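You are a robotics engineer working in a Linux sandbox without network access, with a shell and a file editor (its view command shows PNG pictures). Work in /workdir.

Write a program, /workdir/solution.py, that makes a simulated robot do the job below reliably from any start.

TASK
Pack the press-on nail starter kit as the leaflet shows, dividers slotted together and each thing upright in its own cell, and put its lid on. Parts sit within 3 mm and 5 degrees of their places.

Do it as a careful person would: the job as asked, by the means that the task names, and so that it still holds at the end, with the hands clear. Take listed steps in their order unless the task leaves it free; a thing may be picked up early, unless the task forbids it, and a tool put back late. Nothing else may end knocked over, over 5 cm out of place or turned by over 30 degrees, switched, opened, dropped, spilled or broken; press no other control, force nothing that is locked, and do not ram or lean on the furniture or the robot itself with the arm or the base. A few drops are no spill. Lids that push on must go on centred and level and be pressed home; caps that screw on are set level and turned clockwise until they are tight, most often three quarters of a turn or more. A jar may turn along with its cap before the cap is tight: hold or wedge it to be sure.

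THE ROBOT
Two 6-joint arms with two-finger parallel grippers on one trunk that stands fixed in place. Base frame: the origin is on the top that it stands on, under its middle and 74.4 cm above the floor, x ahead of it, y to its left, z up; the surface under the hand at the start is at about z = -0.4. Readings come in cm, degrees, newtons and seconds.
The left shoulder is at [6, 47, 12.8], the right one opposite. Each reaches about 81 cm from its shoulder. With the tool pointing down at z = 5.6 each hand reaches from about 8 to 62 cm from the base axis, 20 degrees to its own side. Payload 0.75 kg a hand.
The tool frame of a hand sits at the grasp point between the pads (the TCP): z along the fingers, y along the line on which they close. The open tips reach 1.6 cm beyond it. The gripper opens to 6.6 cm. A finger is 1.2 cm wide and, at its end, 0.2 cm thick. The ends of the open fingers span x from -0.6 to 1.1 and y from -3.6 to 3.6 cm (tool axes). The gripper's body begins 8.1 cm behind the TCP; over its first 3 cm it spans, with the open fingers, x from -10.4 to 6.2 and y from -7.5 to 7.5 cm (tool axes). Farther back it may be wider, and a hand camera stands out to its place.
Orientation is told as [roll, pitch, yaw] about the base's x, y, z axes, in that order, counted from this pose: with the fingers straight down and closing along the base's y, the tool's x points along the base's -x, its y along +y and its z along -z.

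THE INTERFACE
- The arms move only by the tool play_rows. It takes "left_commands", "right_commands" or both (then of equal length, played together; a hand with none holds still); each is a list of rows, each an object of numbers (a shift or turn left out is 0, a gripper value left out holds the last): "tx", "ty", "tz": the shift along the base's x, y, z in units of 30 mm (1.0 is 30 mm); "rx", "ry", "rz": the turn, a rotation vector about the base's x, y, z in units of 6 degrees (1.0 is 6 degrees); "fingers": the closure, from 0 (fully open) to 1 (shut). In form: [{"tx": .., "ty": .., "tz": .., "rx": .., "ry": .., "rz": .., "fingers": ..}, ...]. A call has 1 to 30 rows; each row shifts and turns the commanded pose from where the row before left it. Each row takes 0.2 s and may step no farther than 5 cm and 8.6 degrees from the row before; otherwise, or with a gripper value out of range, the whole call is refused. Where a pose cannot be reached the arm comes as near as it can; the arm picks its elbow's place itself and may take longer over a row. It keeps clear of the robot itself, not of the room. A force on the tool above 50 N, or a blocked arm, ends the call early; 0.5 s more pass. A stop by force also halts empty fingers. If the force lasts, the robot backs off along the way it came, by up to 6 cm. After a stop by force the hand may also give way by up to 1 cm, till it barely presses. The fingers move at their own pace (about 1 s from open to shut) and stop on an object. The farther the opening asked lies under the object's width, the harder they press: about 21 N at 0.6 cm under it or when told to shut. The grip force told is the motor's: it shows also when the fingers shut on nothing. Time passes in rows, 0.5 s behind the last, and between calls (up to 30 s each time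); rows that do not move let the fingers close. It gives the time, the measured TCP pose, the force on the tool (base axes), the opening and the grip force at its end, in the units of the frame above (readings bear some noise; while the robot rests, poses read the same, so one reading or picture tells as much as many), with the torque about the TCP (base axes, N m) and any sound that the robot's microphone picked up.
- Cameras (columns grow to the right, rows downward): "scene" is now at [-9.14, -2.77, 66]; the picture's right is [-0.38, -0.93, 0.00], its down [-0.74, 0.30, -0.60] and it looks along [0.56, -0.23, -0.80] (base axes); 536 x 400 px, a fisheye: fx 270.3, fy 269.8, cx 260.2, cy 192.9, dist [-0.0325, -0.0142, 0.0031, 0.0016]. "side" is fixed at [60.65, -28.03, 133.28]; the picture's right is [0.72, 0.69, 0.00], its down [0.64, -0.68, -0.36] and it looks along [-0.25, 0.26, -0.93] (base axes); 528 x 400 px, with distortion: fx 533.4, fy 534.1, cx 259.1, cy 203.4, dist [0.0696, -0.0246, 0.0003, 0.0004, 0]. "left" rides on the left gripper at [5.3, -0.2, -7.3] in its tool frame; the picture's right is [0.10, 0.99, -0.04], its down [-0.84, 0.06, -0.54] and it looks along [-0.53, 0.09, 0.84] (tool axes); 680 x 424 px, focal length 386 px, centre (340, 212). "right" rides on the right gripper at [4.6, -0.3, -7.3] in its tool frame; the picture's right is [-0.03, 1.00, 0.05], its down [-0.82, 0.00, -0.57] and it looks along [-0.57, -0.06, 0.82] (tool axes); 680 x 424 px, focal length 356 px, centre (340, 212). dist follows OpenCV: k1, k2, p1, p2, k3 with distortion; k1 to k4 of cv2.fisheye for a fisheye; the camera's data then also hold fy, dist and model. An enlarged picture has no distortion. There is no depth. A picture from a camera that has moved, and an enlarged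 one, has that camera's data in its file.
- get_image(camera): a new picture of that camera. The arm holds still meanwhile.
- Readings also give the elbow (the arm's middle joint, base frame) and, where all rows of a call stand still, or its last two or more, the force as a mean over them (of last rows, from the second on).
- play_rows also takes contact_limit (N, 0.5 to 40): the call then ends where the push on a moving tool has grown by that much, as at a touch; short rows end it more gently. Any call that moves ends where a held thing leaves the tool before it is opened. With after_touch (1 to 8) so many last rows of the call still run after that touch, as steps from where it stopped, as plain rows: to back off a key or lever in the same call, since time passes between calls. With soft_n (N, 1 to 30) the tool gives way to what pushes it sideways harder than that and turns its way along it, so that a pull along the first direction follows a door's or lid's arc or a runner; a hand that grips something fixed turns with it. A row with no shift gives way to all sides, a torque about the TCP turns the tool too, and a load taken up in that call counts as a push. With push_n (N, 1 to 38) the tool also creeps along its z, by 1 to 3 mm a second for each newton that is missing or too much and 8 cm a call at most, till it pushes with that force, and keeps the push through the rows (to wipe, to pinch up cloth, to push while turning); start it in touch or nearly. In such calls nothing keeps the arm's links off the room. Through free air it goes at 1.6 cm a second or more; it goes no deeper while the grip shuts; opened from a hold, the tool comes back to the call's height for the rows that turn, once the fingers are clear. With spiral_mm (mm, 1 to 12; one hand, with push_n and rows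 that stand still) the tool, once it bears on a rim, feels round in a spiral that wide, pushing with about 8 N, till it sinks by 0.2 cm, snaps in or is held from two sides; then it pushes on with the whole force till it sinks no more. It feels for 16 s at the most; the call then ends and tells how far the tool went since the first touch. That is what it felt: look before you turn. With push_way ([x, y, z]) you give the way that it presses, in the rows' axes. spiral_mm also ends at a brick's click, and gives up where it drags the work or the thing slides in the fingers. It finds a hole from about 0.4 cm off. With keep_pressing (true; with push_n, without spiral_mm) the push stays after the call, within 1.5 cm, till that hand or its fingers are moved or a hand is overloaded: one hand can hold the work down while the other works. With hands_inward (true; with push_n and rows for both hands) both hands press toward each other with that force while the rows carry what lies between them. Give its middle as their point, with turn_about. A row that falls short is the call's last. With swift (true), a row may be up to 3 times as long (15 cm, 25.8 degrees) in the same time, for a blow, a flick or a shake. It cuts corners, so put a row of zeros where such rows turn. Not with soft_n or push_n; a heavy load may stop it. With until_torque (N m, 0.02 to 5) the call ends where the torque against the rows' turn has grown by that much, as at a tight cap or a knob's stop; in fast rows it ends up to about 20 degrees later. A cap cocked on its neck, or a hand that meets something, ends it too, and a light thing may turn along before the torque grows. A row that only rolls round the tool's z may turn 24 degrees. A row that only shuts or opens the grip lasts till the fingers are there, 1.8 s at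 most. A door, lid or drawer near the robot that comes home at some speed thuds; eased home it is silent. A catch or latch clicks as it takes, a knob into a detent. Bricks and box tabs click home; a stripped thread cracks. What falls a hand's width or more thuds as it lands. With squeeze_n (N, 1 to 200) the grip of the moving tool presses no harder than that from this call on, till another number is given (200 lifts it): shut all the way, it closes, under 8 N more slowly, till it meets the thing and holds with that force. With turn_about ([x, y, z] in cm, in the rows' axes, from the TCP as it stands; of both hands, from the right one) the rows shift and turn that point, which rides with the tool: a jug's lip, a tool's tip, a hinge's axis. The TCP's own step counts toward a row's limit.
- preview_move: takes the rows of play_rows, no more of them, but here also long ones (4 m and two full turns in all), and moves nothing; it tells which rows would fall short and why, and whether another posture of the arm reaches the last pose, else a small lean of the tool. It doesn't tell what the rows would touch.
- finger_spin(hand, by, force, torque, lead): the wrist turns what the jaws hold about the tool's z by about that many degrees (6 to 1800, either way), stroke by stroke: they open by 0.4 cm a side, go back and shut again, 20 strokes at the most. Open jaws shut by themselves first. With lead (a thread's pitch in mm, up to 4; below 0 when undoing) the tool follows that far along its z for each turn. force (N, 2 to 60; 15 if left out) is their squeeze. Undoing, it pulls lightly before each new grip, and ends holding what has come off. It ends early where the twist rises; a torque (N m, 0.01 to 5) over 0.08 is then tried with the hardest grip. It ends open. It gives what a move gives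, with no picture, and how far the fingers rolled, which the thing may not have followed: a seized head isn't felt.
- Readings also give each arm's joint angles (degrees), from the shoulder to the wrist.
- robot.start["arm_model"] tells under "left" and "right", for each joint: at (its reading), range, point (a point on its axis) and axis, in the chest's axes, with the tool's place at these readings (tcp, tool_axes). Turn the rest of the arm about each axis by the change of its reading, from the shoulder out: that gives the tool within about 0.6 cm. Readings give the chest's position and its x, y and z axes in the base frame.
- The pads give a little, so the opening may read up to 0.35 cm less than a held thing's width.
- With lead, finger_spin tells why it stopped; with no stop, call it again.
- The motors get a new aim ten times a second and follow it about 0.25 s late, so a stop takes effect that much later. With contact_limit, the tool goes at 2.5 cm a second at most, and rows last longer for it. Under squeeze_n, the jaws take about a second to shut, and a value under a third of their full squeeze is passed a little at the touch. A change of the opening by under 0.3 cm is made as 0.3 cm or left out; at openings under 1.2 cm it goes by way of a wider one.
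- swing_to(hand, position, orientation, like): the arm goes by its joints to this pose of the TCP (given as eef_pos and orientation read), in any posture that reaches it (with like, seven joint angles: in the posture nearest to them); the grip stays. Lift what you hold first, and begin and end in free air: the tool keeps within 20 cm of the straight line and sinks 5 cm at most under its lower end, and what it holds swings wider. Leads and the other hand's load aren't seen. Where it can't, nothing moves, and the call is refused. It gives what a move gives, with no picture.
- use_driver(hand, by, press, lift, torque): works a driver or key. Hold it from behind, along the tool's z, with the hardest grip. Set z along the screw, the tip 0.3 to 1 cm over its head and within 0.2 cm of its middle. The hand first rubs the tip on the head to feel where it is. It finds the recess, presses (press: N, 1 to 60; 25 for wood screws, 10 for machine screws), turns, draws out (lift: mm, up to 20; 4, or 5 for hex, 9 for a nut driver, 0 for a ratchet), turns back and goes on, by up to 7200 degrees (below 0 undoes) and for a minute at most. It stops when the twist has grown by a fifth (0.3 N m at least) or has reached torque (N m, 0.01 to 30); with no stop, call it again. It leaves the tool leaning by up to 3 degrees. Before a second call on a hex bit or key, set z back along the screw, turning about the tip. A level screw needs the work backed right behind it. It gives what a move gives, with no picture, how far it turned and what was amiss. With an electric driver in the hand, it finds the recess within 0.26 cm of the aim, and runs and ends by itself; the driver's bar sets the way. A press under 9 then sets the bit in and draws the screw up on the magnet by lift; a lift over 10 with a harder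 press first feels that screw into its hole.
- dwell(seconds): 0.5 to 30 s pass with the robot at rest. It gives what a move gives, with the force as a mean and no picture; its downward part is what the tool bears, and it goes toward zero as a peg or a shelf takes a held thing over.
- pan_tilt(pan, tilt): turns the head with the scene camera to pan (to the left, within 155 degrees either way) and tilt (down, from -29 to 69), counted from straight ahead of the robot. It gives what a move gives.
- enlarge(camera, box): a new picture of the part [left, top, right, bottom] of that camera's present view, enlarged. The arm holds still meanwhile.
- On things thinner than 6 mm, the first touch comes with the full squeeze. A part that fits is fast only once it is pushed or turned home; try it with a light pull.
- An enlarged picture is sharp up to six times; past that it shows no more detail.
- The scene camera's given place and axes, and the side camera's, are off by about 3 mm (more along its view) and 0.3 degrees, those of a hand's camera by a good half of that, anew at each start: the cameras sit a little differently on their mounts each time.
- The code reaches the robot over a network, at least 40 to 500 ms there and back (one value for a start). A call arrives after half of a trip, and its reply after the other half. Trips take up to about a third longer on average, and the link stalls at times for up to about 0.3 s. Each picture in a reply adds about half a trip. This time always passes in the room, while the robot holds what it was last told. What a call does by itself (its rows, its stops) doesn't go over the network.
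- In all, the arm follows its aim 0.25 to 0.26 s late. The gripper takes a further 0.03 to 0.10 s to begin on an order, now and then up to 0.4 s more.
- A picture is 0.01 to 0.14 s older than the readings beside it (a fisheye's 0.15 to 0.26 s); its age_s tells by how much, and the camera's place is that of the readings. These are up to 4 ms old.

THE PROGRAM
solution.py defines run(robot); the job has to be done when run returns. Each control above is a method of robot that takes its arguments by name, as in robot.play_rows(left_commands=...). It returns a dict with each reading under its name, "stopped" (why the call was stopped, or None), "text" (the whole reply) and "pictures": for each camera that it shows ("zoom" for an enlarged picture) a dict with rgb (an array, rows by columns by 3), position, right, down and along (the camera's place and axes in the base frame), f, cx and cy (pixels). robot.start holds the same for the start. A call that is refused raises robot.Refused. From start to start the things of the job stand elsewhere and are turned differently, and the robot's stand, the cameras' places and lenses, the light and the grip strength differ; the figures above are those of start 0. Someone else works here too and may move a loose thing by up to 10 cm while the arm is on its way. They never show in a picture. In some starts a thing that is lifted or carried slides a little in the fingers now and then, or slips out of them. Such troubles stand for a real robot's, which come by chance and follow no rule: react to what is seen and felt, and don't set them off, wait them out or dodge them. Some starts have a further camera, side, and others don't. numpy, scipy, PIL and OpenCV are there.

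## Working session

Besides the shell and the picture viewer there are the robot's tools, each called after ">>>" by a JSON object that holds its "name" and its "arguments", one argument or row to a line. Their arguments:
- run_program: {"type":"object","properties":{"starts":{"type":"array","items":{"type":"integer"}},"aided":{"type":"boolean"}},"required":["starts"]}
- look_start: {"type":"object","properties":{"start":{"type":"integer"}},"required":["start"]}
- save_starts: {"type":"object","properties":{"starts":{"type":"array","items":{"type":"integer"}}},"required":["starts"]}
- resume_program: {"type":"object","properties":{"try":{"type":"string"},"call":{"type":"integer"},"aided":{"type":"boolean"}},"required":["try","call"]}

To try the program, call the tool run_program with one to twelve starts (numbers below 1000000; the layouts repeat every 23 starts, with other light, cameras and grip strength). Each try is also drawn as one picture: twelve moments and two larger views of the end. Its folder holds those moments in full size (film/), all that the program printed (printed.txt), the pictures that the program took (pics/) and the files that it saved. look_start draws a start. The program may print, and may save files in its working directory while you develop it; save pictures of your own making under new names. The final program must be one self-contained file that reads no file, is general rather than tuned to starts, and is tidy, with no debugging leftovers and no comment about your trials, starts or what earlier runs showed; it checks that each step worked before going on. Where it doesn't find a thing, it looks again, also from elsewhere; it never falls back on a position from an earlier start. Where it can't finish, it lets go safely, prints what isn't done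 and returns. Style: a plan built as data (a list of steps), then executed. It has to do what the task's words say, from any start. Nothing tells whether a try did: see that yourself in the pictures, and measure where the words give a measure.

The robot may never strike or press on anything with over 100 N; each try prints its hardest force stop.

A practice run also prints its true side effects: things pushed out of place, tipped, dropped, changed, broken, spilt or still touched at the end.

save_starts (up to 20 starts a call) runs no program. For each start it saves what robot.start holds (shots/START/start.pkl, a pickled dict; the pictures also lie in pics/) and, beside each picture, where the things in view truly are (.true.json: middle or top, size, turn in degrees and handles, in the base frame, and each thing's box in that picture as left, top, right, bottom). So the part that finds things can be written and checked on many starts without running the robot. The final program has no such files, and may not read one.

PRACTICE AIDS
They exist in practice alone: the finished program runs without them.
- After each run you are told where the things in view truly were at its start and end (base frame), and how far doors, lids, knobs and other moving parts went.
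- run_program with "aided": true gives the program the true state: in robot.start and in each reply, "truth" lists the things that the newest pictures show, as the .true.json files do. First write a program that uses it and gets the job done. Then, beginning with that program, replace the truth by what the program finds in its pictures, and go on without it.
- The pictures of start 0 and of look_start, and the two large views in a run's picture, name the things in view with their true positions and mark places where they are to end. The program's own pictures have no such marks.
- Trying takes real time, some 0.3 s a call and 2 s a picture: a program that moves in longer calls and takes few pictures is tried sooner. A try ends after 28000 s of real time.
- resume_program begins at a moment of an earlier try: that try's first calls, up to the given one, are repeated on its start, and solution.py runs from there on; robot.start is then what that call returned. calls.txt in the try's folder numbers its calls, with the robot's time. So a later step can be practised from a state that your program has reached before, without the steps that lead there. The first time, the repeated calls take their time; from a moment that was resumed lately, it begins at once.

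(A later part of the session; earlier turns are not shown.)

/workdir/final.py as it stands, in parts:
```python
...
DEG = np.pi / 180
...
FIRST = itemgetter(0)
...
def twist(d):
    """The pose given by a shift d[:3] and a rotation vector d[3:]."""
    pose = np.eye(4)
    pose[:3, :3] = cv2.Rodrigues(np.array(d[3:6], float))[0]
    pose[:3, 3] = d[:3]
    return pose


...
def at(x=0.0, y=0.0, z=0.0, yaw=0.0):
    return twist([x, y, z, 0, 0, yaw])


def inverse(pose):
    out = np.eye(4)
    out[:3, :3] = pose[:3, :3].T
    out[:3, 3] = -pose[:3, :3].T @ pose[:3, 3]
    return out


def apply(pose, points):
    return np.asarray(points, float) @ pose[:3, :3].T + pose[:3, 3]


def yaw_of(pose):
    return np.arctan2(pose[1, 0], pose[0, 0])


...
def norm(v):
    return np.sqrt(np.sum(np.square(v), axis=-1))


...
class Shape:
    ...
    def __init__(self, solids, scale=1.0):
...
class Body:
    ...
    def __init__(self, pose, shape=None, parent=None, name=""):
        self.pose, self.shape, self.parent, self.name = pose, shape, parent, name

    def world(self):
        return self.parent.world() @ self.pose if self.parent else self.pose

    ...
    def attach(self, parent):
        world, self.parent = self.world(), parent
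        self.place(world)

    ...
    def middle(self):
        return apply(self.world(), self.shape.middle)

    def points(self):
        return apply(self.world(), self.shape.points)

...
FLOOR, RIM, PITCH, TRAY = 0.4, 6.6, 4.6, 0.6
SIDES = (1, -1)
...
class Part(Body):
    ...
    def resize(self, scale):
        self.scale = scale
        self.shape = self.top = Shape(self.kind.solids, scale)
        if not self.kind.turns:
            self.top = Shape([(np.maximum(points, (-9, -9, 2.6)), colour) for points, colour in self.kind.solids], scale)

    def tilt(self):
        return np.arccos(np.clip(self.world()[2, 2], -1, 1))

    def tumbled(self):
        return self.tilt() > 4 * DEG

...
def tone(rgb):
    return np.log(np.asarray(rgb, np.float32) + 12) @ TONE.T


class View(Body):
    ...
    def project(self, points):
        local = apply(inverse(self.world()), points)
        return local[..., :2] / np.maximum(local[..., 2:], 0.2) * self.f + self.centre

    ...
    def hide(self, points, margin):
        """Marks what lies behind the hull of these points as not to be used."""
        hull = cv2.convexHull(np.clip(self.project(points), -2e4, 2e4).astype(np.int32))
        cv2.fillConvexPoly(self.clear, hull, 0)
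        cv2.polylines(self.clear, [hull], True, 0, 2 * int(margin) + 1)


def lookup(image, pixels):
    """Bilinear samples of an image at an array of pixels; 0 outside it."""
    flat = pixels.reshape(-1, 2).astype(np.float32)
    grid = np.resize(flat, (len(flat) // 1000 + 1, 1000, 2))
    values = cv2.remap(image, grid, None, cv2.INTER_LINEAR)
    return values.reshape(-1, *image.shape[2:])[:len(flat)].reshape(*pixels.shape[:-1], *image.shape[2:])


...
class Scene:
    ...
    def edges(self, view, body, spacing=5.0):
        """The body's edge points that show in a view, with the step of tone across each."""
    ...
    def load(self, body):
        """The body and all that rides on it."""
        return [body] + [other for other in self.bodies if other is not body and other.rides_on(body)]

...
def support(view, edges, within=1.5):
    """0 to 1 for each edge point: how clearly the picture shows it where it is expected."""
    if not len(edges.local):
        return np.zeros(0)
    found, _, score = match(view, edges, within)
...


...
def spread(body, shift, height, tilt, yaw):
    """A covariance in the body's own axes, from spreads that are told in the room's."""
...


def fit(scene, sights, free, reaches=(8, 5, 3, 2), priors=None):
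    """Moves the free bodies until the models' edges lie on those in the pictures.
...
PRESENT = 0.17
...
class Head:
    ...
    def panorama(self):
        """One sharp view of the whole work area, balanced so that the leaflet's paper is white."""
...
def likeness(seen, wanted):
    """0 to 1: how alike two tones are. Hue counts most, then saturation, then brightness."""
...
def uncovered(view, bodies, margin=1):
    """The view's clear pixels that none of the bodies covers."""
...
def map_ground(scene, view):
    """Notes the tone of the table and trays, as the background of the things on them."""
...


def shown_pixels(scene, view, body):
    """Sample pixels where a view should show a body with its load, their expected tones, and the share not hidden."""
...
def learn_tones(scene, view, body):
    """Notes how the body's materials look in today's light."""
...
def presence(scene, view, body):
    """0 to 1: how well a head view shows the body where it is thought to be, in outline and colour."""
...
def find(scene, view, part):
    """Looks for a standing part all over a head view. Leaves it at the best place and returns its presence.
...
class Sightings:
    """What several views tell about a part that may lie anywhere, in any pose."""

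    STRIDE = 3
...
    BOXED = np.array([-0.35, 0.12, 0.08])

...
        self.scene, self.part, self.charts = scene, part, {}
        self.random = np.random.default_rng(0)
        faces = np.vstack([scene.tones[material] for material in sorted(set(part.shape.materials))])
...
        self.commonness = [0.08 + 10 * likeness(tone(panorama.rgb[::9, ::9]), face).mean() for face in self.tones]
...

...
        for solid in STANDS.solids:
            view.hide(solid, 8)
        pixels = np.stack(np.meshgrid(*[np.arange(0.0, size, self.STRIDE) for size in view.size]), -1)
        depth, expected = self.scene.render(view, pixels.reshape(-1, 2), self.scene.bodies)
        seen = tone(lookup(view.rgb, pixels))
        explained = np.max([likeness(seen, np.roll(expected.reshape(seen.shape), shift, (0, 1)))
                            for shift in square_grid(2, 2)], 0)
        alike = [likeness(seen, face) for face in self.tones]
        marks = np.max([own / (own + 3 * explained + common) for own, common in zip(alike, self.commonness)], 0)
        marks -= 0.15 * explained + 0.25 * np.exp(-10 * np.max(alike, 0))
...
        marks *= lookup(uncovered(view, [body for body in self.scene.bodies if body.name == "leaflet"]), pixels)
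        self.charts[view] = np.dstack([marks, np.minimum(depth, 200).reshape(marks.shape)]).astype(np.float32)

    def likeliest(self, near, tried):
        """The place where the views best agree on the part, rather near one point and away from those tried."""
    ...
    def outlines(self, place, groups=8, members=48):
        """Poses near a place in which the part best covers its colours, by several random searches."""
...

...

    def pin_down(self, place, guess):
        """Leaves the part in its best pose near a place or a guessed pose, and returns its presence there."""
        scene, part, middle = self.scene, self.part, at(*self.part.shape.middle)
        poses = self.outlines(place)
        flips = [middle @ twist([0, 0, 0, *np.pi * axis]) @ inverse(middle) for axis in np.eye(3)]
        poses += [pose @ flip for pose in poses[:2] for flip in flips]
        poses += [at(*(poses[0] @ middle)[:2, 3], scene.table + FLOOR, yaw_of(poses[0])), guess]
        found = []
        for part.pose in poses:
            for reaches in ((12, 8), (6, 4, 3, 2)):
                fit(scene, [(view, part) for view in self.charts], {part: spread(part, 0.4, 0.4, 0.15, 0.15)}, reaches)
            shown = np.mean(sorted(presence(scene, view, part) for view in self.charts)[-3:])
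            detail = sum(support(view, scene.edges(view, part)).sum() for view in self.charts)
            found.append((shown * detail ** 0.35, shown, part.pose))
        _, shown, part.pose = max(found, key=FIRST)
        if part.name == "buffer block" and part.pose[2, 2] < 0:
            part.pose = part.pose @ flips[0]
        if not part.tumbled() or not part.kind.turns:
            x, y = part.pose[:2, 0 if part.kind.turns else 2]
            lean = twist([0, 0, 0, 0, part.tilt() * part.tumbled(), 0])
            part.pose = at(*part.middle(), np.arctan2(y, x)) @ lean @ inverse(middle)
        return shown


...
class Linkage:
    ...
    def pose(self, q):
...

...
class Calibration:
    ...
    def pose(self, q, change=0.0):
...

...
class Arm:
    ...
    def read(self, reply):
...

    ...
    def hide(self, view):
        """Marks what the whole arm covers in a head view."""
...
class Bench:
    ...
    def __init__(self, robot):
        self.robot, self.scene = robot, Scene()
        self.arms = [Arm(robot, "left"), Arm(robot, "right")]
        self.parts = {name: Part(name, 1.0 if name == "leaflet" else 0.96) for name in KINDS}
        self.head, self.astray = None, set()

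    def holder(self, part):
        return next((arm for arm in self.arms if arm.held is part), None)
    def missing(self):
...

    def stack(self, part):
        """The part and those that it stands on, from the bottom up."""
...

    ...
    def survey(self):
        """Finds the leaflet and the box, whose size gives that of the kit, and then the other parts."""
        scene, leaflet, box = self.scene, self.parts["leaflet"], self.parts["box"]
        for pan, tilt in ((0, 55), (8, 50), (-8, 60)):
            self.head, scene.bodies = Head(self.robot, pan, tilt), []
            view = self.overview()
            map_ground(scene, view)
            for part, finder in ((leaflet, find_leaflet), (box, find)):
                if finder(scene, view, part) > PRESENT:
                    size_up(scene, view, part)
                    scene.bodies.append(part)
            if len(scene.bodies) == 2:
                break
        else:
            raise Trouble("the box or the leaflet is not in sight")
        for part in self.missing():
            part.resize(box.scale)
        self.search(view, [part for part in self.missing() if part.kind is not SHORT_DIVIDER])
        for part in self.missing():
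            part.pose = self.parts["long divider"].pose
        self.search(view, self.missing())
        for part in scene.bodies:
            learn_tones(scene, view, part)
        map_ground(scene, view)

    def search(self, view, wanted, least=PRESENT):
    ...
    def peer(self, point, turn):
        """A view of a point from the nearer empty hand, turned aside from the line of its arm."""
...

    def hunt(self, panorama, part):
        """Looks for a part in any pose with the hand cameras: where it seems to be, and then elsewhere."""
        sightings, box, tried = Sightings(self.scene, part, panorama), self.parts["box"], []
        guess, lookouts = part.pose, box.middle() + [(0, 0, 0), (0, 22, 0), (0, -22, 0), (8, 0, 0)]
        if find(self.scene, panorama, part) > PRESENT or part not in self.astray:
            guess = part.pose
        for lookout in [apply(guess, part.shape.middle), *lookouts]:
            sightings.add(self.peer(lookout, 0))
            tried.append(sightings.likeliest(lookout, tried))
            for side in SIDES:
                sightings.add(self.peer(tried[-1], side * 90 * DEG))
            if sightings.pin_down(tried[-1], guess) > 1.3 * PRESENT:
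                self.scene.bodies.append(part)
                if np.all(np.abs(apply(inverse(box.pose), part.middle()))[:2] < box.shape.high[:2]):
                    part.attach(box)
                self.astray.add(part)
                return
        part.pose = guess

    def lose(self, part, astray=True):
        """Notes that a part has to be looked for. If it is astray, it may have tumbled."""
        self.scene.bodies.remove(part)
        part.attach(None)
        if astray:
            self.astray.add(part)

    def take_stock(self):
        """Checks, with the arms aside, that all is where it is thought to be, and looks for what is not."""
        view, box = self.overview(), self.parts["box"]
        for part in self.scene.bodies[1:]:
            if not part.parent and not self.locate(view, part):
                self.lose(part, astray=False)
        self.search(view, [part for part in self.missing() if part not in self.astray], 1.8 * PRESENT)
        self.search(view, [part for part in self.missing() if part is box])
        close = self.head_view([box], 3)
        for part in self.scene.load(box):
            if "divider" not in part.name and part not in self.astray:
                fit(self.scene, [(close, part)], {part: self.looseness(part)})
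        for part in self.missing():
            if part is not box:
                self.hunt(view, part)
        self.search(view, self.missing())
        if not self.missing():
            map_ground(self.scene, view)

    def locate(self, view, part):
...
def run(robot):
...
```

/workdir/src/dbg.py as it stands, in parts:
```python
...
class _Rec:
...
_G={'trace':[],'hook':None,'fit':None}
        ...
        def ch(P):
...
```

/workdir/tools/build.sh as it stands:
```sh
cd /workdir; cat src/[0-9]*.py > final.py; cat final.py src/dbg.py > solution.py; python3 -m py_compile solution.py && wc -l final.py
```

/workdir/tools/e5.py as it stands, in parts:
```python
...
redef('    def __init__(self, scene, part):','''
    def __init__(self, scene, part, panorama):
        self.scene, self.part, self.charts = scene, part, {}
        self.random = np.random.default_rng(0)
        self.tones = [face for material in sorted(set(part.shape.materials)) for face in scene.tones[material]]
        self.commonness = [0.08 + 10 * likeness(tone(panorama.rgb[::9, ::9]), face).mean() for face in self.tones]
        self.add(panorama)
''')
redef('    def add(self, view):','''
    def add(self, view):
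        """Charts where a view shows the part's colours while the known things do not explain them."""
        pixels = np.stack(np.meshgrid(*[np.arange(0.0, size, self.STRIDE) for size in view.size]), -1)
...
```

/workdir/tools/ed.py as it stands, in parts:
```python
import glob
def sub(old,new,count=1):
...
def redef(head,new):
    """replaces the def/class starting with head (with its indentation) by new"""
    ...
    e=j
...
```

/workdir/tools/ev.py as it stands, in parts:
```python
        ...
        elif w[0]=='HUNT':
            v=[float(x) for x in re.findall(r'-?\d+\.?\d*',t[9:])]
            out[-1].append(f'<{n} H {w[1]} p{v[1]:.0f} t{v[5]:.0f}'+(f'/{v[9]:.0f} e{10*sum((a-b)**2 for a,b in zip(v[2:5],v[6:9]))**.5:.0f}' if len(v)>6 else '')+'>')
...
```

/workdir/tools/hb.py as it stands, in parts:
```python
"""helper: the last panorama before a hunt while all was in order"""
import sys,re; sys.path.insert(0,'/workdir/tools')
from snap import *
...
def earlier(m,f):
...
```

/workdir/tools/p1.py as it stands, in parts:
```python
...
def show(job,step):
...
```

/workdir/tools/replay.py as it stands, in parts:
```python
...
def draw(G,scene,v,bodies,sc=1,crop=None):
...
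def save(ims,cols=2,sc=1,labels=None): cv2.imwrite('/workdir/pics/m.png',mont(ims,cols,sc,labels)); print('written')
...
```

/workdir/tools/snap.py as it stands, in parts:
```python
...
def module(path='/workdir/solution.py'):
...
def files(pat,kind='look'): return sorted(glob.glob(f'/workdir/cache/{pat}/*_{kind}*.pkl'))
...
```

View /workdir/pics/m.png

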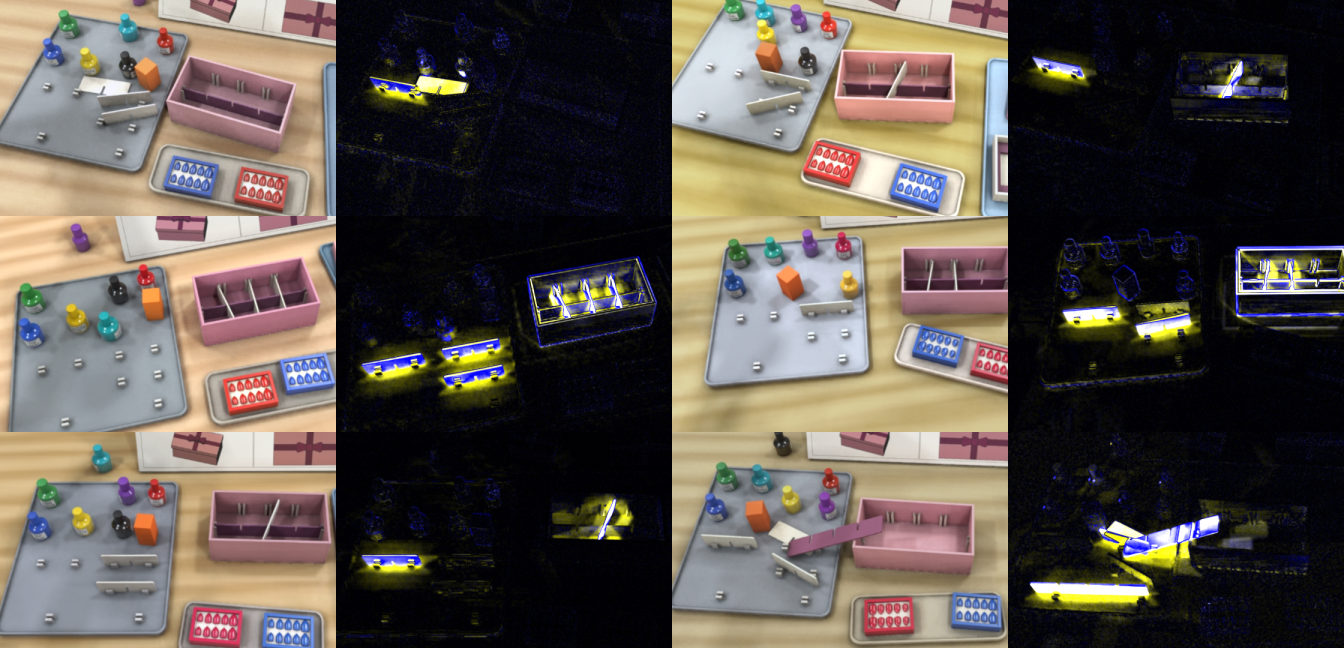

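```bash
cd /workdir/tools; cat > e10.py <<'EOF'
from ed import *
sub('''    def __init__(self, scene, part, panorama):
''','''    def __init__(self, scene, part, panorama, earlier):
''')
sub('''        self.tones = faces if part.kind.turns else np.vstack([faces, faces + self.MIRRORED])
''','''        self.tones = faces if len(faces) > 2 else np.vstack([faces, faces + self.BOXED])
''')
sub('''    # The change of tone of a glossy thing inside the box.
    MIRRORED =''','''    # The change of tone of a thing inside the box.
    BOXED =''')
sub('''        self.add(panorama)
''','''        change = norm(tone(panorama.rgb) - tone(earlier.rgb))
        self.add(panorama, np.clip(1.5 - change / 0.07, 0, 1) * earlier.clear)
''')
sub('''    def add(self, view):
        """Charts where a view shows the part's colours while the known things do not explain them."""
''','''    def add(self, view, unchanged=None):
        """Charts where a view shows the part's colours, unless known things or an earlier view explain them."""
''')
sub('''        marks *= lookup(uncovered(view, [body''','''        if unchanged is not None:
            marks -= (marks + 0.5) * lookup(unchanged, pixels)
        marks *= lookup(uncovered(view, [body''')
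sub('''        self.debug = np.sort(scores[::members])[::-1]
''','')
sub('''    def pin_down(self''','''    def novelty(self):
        """The mean mark where the views should show the part."""
        pixels = {view: shown_pixels(self.scene, view, self.part)[0] / self.STRIDE for view in self.charts}
        return np.mean(np.hstack([0] + [lookup(self.charts[view], pixels[view])[:, 0] for view in pixels]))

    def pin_down(self''')
EOF
python3 e10.py; cd ..; sh tools/build.sh; cat > tools/h1.py <<'EOF'
"""h1.py [-v] run[:call] ... re-runs stored hunts under the new code"""
import sys,time; sys.path.insert(0,'/workdir/tools')
from hb import *
m=module(); ims=[]; show='-v' in sys.argv; out=[]
for a in [a for a in sys.argv[1:] if a!='-v']:
  r,_,c=a.partition(':')
  for f in files(r if '_' in r else '0*_start'+r,'hunt'):
    if c and int(c)!=int(os.path.basename(f)[:4]): continue
    d=load(f); job,part,views=d['job'],d['part'],d['views']; m._G['job']=job
    S=m.Sightings(job.scene,part,views[0],earlier(m,f)); g=m.apply(d["guess"],part.shape.middle)
    S.add(views[1]); p0=S.likeliest(g,[])
    for v in views[2:]: S.add(v)
    p=S.likeliest(g,[]); S.pin_down(p,d['guess']); t=m._G['trace'][-1]
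    v=[float(x) for x in re.findall(r'-?\d+\.?\d*',t.split('HUNT')[1][4:])]+[0]*4
    e=np.array(v[2:5])-v[6:9]; B=[t for t in d['truth'] if 'box' in t['name']]
    if B: e-=job.parts['box'].middle()-B[-1]['centre']
    out.append(f"{f.split('start')[1][:7]} {part.name[:3]} p{v[1]:.0f} n{100*S.novelty():.0f} t{v[5]:.0f}/{v[9]:.0f} e{10*m.norm(e):.0f} l{m.norm(p0-v[6:9]):.0f}")
    for v in views[:4]*show:
        R=min(int(1.3*part.shape.radius*v.f/m.norm(part.middle()-v.world()[:3,3]))+8,200)
        c0=np.clip(v.project(np.array(p)).astype(int),R,v.size-R); im=draw(vars(m),job.scene,v,[part],2); ch=cv2.resize(S.charts[v][...,0],None,fx=6,fy=6)
        sl=np.s_[2*(c0[1]-R):2*(c0[1]+R),2*(c0[0]-R):2*(c0[0]+R)]; ims.append(cv2.resize(np.hstack([im[sl],np.repeat(np.clip(80+170*ch[sl],0,255).astype('u1')[...,None],3,2)]),(340,170),interpolation=cv2.INTER_AREA))
print(' | '.join(out))
if show: save(ims,4)
EOF
time (python3 tools/h1.py 22:157 22:330 23:117 23:319 25:177 25:286 26:88 & python3 tools/h1.py 27:204 27:372 28:80 29:125 11:355 12:341 15:714 17:357; wait)
```

```text
2023 final.py
22/0157 sho p20 n6 t77/0 e85 l9 | 22/0330 sho p29 n8 t78/65 e33 l10 | 23/0117 sho p39 n19 t0/4 e1 l1 | 23/0319 sho p23 n2 t117/0 e171 l24 | 25/0177 sho p54 n15 t5/5 e1 l2 | 25/0286 sho p15 n-11 t18/0 e103 l8 | 26/0088 sho p54 n20 t90/90 e2 l1
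27/0204 sho p35 n16 t4/0 e2 l15 | 27/0372 sho p58 n19 t55/49 e3 l2 | 28/0080 lon p42 n49 t176/5 e1 l5 | 29/0125 sho p4 n-24 t0/13 e136 l5 | 11/0355 oil p44 n49 t90/91 e2 l2 | 12/0341 buf p60 n31 t90/90 e2 l3 | 15/0714 red p51 n39 t0/0 e2 l2 | 17/0357 lot p47 n67 t165/164 e1 l2
real	0m33.524s
user	1m0.092s
sys	0m1.219s
```

```bash
cd /workdir; cat > tools/h4.py <<'EOF'
"""the panorama's and first hand view's charts"""
import sys,time; sys.path.insert(0,'/workdir/tools')
from hb import *
m=module(); ims=[]
for a in sys.argv[1:]:
    r,_,c=a.partition(':'); f=glob.glob(f'/workdir/cache/0*_start{r}/{int(c):04d}_hunt.pkl')[-1]
    d=load(f); job,part,views=d['job'],d['part'],d['views']
    S=m.Sightings(job.scene,part,views[0],earlier(m,f)); g=m.apply(d["guess"],part.shape.middle); S.add(views[1]); p=S.likeliest(g,[]); print(a,g,p)
    for v in views[:2]:
        R=int(11*v.f/m.norm(g-v.world()[:3,3])); R=min(R,200); c0=np.clip(v.project(g).astype(int),R,v.size-R); ch=cv2.resize(S.charts[v][...,0],None,fx=3,fy=3)
        im=np.clip(v.rgb[...,::-1],0,255).astype('u1').copy(); cv2.circle(im,tuple(int(x) for x in v.project(p)),6,(0,0,255),2)
        sl=np.s_[c0[1]-R:c0[1]+R,c0[0]-R:c0[0]+R]; ims.append(cv2.resize(np.hstack([im[sl],np.repeat(np.clip(100+250*ch[sl],0,255).astype('u1')[...,None],3,2)]),(480,240),interpolation=cv2.INTER_AREA))
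    print(np.round(S.commonness,2))
save(ims,2)
EOF
python3 tools/h4.py 22:157 25:286 29:125 27:204
```

```text
22:157 [22.53  4.71  1.27] [35.70 23.60  0.00]
[1.24 2.76 2.00 1.99]
25:286 [22.22  0.33  1.31] [28.70  1.20  8.40]
[1.35 1.64 2.08 1.55]
29:125 [18.79 -2.99  1.30] [32.90 -5.80  7.00]
[1.26 1.81 1.46 1.26]
27:204 [43.26  8.11  1.28] [31.50  8.90  5.60]
[1.00 1.57 1.36 1.42]
written
```

View /workdir/pics/m.png

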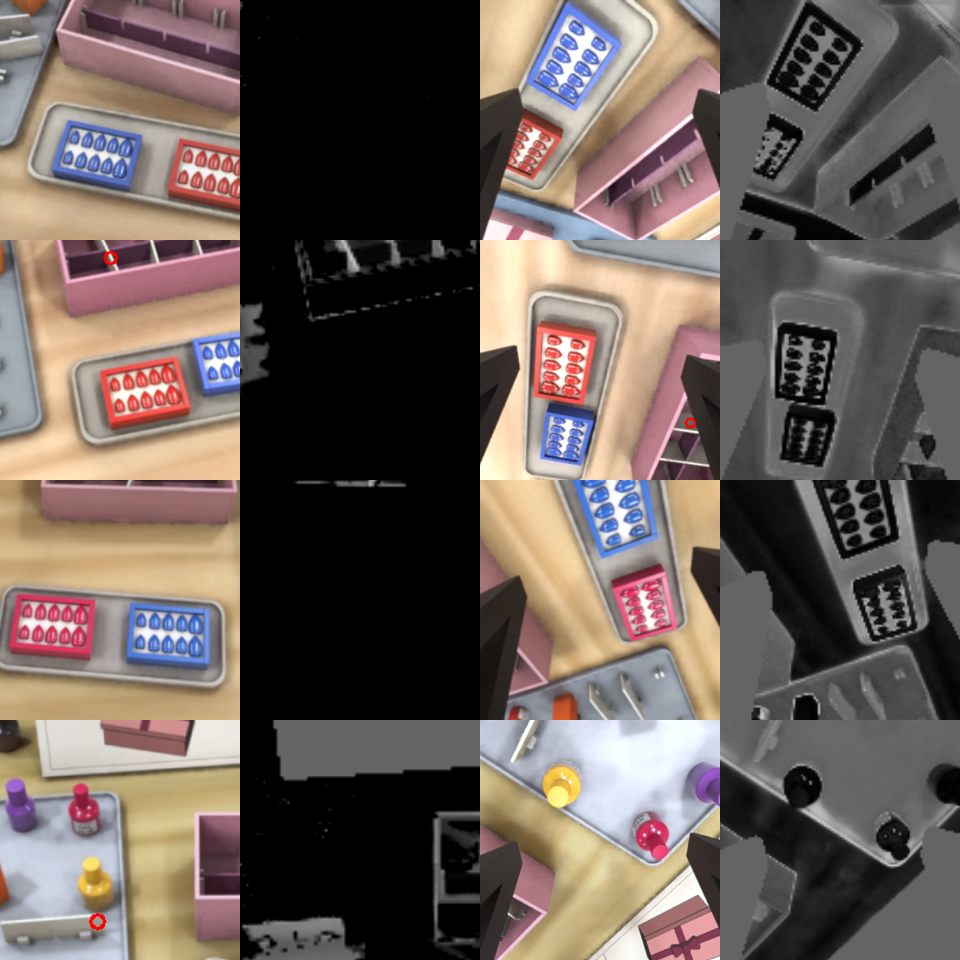

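```bash
cd /workdir/tools; cat > e10.py <<'EOF'
from ed import *
redef('    def __init__(self, scene, part, panorama, earlier)','''
    def __init__(self, scene, part, panorama, earlier):
        self.scene, self.part, self.charts = scene, part, {}
        self.random = np.random.default_rng(0)
        faces = np.vstack([scene.tones[material] for material in sorted(set(part.shape.materials))])
        self.tones = faces if len(faces) > 2 else np.vstack([faces, faces + self.BOXED])
        seen = tone(panorama.rgb)
        unchanged = np.clip(1.5 - norm(seen - tone(earlier.rgb)) / 0.07, 0, 1) * earlier.clear
        self.commonness = [min(0.08 + 10 * likeness(seen[::9, ::9], face).mean(), 0.5) for face in self.tones]
        self.add(panorama, unchanged)
''')
sub('''        alike = [likeness(seen, face) for face in self.tones]
        marks = np.max([own / (own + 3 * explained + common) for own, common in zip(alike, self.commonness)], 0)
        marks -= 0.15 * explained + 0.25 * np.exp(-10 * np.max(alike, 0))
''','''        own = np.stack([likeness(seen, face) for face in self.tones], -1)
        marks = np.max(own / (own + 3 * explained[..., None] + self.commonness), -1)
        marks -= 0.15 * explained + 0.25 * np.exp(-10 * own.max(-1))
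''')
redef('    def novelty(','''
    def merit(self):
        """The part's presence in the views that show it best, less if other things explain what they show."""
        marks = [lookup(chart, shown_pixels(self.scene, view, self.part)[0] / self.STRIDE)[:, 0]
                 for view, chart in self.charts.items()]
        shown = np.mean(sorted(presence(self.scene, view, self.part) for view in self.charts)[-3:])
        self.debug = np.mean(np.hstack([0, *marks]))
        return shown * np.clip(np.mean(np.hstack([0, *marks])) / 0.2, 0, 1)
''')
redef('    def pin_down(','''
    def pin_down(self, place, guessed):
        """Leaves the part in its best pose near a place or below a guessed pose, and returns its merit there."""
        scene, part, middle = self.scene, self.part, at(*self.part.shape.middle)
        poses = self.outlines(place)
        flips = [middle @ twist([0, 0, 0, *np.pi * axis]) @ inverse(middle) for axis in np.eye(3)]
        poses += [pose @ flip for pose in poses[:2] for flip in flips]
        poses += [at(*(poses[0] @ middle)[:2, 3], scene.table + FLOOR, yaw_of(poses[0]))]
        poses += [at(z=-fall) @ pose for pose in guessed for fall in np.arange(0, pose[2, 3] - scene.table + 1, 1.0)]
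        found = []
        for part.pose in poses:
            for reaches in ((12, 8), (6, 4, 3, 2)):
                fit(scene, [(view, part) for view in self.charts], {part: spread(part, 0.4, 0.4, 0.15, 0.15)}, reaches)
            merit, detail = self.merit(), sum(support(view, scene.edges(view, part)).sum() for view in self.charts)
            found.append((merit * detail ** 0.35 * (1 + 0.05 * part.pose[2, 2]), merit, part.pose))
        _, merit, part.pose = max(found, key=FIRST)
        if part.name == "buffer block" and part.pose[2, 2] < 0:
            part.pose = part.pose @ flips[0]
        if not part.tumbled() or not part.kind.turns:
            x, y = part.pose[:2, 0 if part.kind.turns else 2]
            lean = twist([0, 0, 0, 0, part.tilt() * part.tumbled(), 0])
            part.pose = at(*part.middle(), np.arctan2(y, x)) @ lean @ inverse(middle)
        return merit
''')
redef('    def hunt(','''
    def hunt(self, panorama, part):
        """Looks for a part in any pose with the hand cameras: where it seems to be, and then elsewhere."""
        scene, box, earlier = self.scene, self.parts["box"], copy.deepcopy(self.last_in_order)
        if part in self.last_points:
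            earlier.hide(self.last_points[part], 1)
        sightings, guessed, tried = Sightings(scene, part, panorama, earlier), [part.pose], []
        if find(scene, panorama, part) and sightings.merit() > PRESENT:
            guessed.insert(0, part.pose)
        lookouts = [apply(pose, part.shape.middle) for pose in guessed]
        lookouts += list(box.middle() + [(0, 0, 0), (0, 22, 0), (0, -22, 0), (8, 0, 0)])
        best, part.lit = (1.3 * PRESENT, guessed[-1]), 0.0
        for lookout in lookouts:
            sightings.add(self.peer(lookout * [1, 1, 0.5], 0))
            tried.append(sightings.likeliest(lookout, tried))
            for side in SIDES:
                sightings.add(self.peer(tried[-1], side * 90 * DEG))
            best = max(best, (sightings.pin_down(tried[-1], guessed), part.pose), key=FIRST)
            if best[0] > 2 * PRESENT:
                break
        part.pose = best[1]
        if part.pose is not guessed[-1]:
            scene.bodies.append(part)
            self.astray.add(part)
            if np.all(np.abs(apply(inverse(box.pose), part.middle()))[:2] < box.shape.high[:2]):
                part.attach(box)

    def note(self, view):
        """Keeps a panorama in which all is in order, to tell later what has changed."""
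        map_ground(self.scene, view)
        self.last_in_order, self.last_points = view, {part: part.points() for part in self.scene.bodies}
''')
sub('''            learn_tones(scene, view, part)
        map_ground(scene, view)
''','''            learn_tones(scene, view, part)
        self.note(view)
''')
sub('''        if not self.missing():
            map_ground(self.scene, view)
''','''        if not self.missing() and not self.astray:
            self.note(view)
''')
sub('''        self.head, self.astray = None, set()
''','''        self.head, self.astray = None, set()
        self.last_in_order, self.last_points = None, {}
''')
EOF
python3 e10.py; cd ..; sh tools/build.sh; python3 - <<'EOF'
s=open('tools/h1.py').read()
s=s.replace("    S=m.Sightings(","""    D=[int(l.split()[0]) for l in open('/workdir/runs/'+f.split('/')[-2]+'/trace.txt') if ' DROP '+part.name[:3] in l and 0<d['i']-int(l.split()[0])<30]
    if D and 'div' in part.name:
        L=pickle.load(open('/workdir/runs/'+f.split('/')[-2]+'/log.pkl','rb')); x=[l for l in open('/workdir/runs/'+f.split('/')[-2]+'/trace.txt') if l.startswith(f'{D[0]} DROP')][0]; x=np.array(eval(x[x.index('['):]))
        t=min([t for t in L[D[0]][2]['truth'] if part.name[:4] in t['name']],key=lambda t:m.norm(t['centre']-x)); d['guess']=m.at(*x-[0,0,1.5],(t['yaw']+8)*m.DEG)
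    S=m.Sightings(""").replace("d['guess']); t=","[d['guess']]); S.merit(); t=").replace("S.novelty()","S.debug")
open('tools/h1.py','w').write(s)
EOF
time (python3 tools/h1.py 22:157 22:330 23:117 23:319 25:177 25:286 26:88 15:852 13:874 & python3 tools/h1.py 27:204 27:372 28:80 29:125 11:355 12:341 15:714 17:357 21:813; wait)
```

```text
2040 final.py
22/0157 sho p47 n26 t90/90 e3 l6 | 22/0330 sho p6 n10 t103/65 e39 l7 | 23/0117 sho p39 n37 t0/4 e1 l1 | 23/0319 sho p21 n17 t105/0 e172 l24 | 25/0177 sho p54 n27 t5/5 e1 l2 | 25/0286 sho p13 n26 t11/0 e28 l8 | 26/0088 sho p53 n34 t91/90 e2 l2 | 15/0852 lid p40 n20 t180/180 e2 l6 | 13/0874 red p58 n57 t179/180 e1 l2
27/0204 sho p34 n25 t6/0 e2 l15 | 27/0372 sho p58 n26 t55/49 e4 l2 | 28/0080 lon p38 n51 t4/5 e1 l6 | 29/0125 sho p21 n35 t18/13 e6 l5 | 11/0355 oil p45 n52 t90/91 e2 l2 | 12/0341 buf p60 n38 t90/90 e2 l3 | 15/0714 red p51 n43 t0/0 e2 l2 | 17/0357 lot p47 n67 t165/164 e1 l2 | 21/0813 lid p72 n59 t30/30 e2 l2
real	1m2.104s
user	2m1.246s
sys	0m1.231s
```

```bash
cd /workdir && ls . src tools runs | head -150 && wc -l src/*.py && cat tools/build.sh
```

```text
.:
__pycache__
cache
final.py
par.json
pics
runs
scs.pkl
shots
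solution.py
src
start0
tools

runs:
002_start1
004_start0
005_start0
006_start1
006_start5
006_start6
006_start8
007_start10
007_start11
007_start12
007_start13
007_start15
007_start16
007_start2
007_start3
007_start4
007_start7
007_start9
008_start0
009_start2
009_start3
009_start7
010_start3
011_start3
012_start2
012_start3
012_start4
012_start7
013_start2
013_start3
013_start4
013_start7
014_start2
014_start3
014_start7
015_start2
015_start3
015_start7
016_start0
016_start1
016_start10
016_start4
016_start5
016_start6
016_start8
016_start9
017_start11
017_start12
017_start13
017_start14
017_start15
017_start16
017_start17
017_start18
017_start20
017_start21
019_start19
019_start22
019_start34
019_start35
019_start36
019_start37
020_start22
020_start23
020_start24
020_start25
020_start26
020_start27
020_start28
020_start29

src:
10_geometry.py
20_shapes.py
30_vision.py
35_survey.py
37_hunt.py
40_arm.py
45_plan.py
50_job.py
dbg.py
drop.py
ex2.py
ex3.py
ex4.py
ex5.py
ex6.py
ex_base.py

tools:
ba.py
bias.py
brief.py
build.sh
calls.py
dev.py
dry.py
e1.py
e10.py
e2.py
e3.py
e4.py
e5.py
e6.py
e7.py
e8.py
e9.py
ed.py
end.py
eng.py
ev.py
h1.py
h2.py
h3.py
h4.py
hb.py
held.py
id2.py
id3.py
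id4.py
id5.py
ident.py
kin.py
lk.py
load.py
mont.py
mos.py
moves.py
ov.py
p1.py
ph.py
pic.py
pshapes.py
reg.py
rel.py
   144 src/10_geometry.py
   161 src/20_shapes.py
   283 src/30_vision.py
   287 src/35_survey.py
   118 src/37_hunt.py
   279 src/40_arm.py
   177 src/45_plan.py
   591 src/50_job.py
   131 src/dbg.py
    25 src/drop.py
    23 src/ex2.py
    23 src/ex3.py
    55 src/ex4.py
    31 src/ex5.py
    12 src/ex6.py
    28 src/ex_base.py
  2368 total
cd /workdir; cat src/[0-9]*.py > final.py; cat final.py src/dbg.py > solution.py; python3 -m py_compile solution.py && wc -l final.py
```

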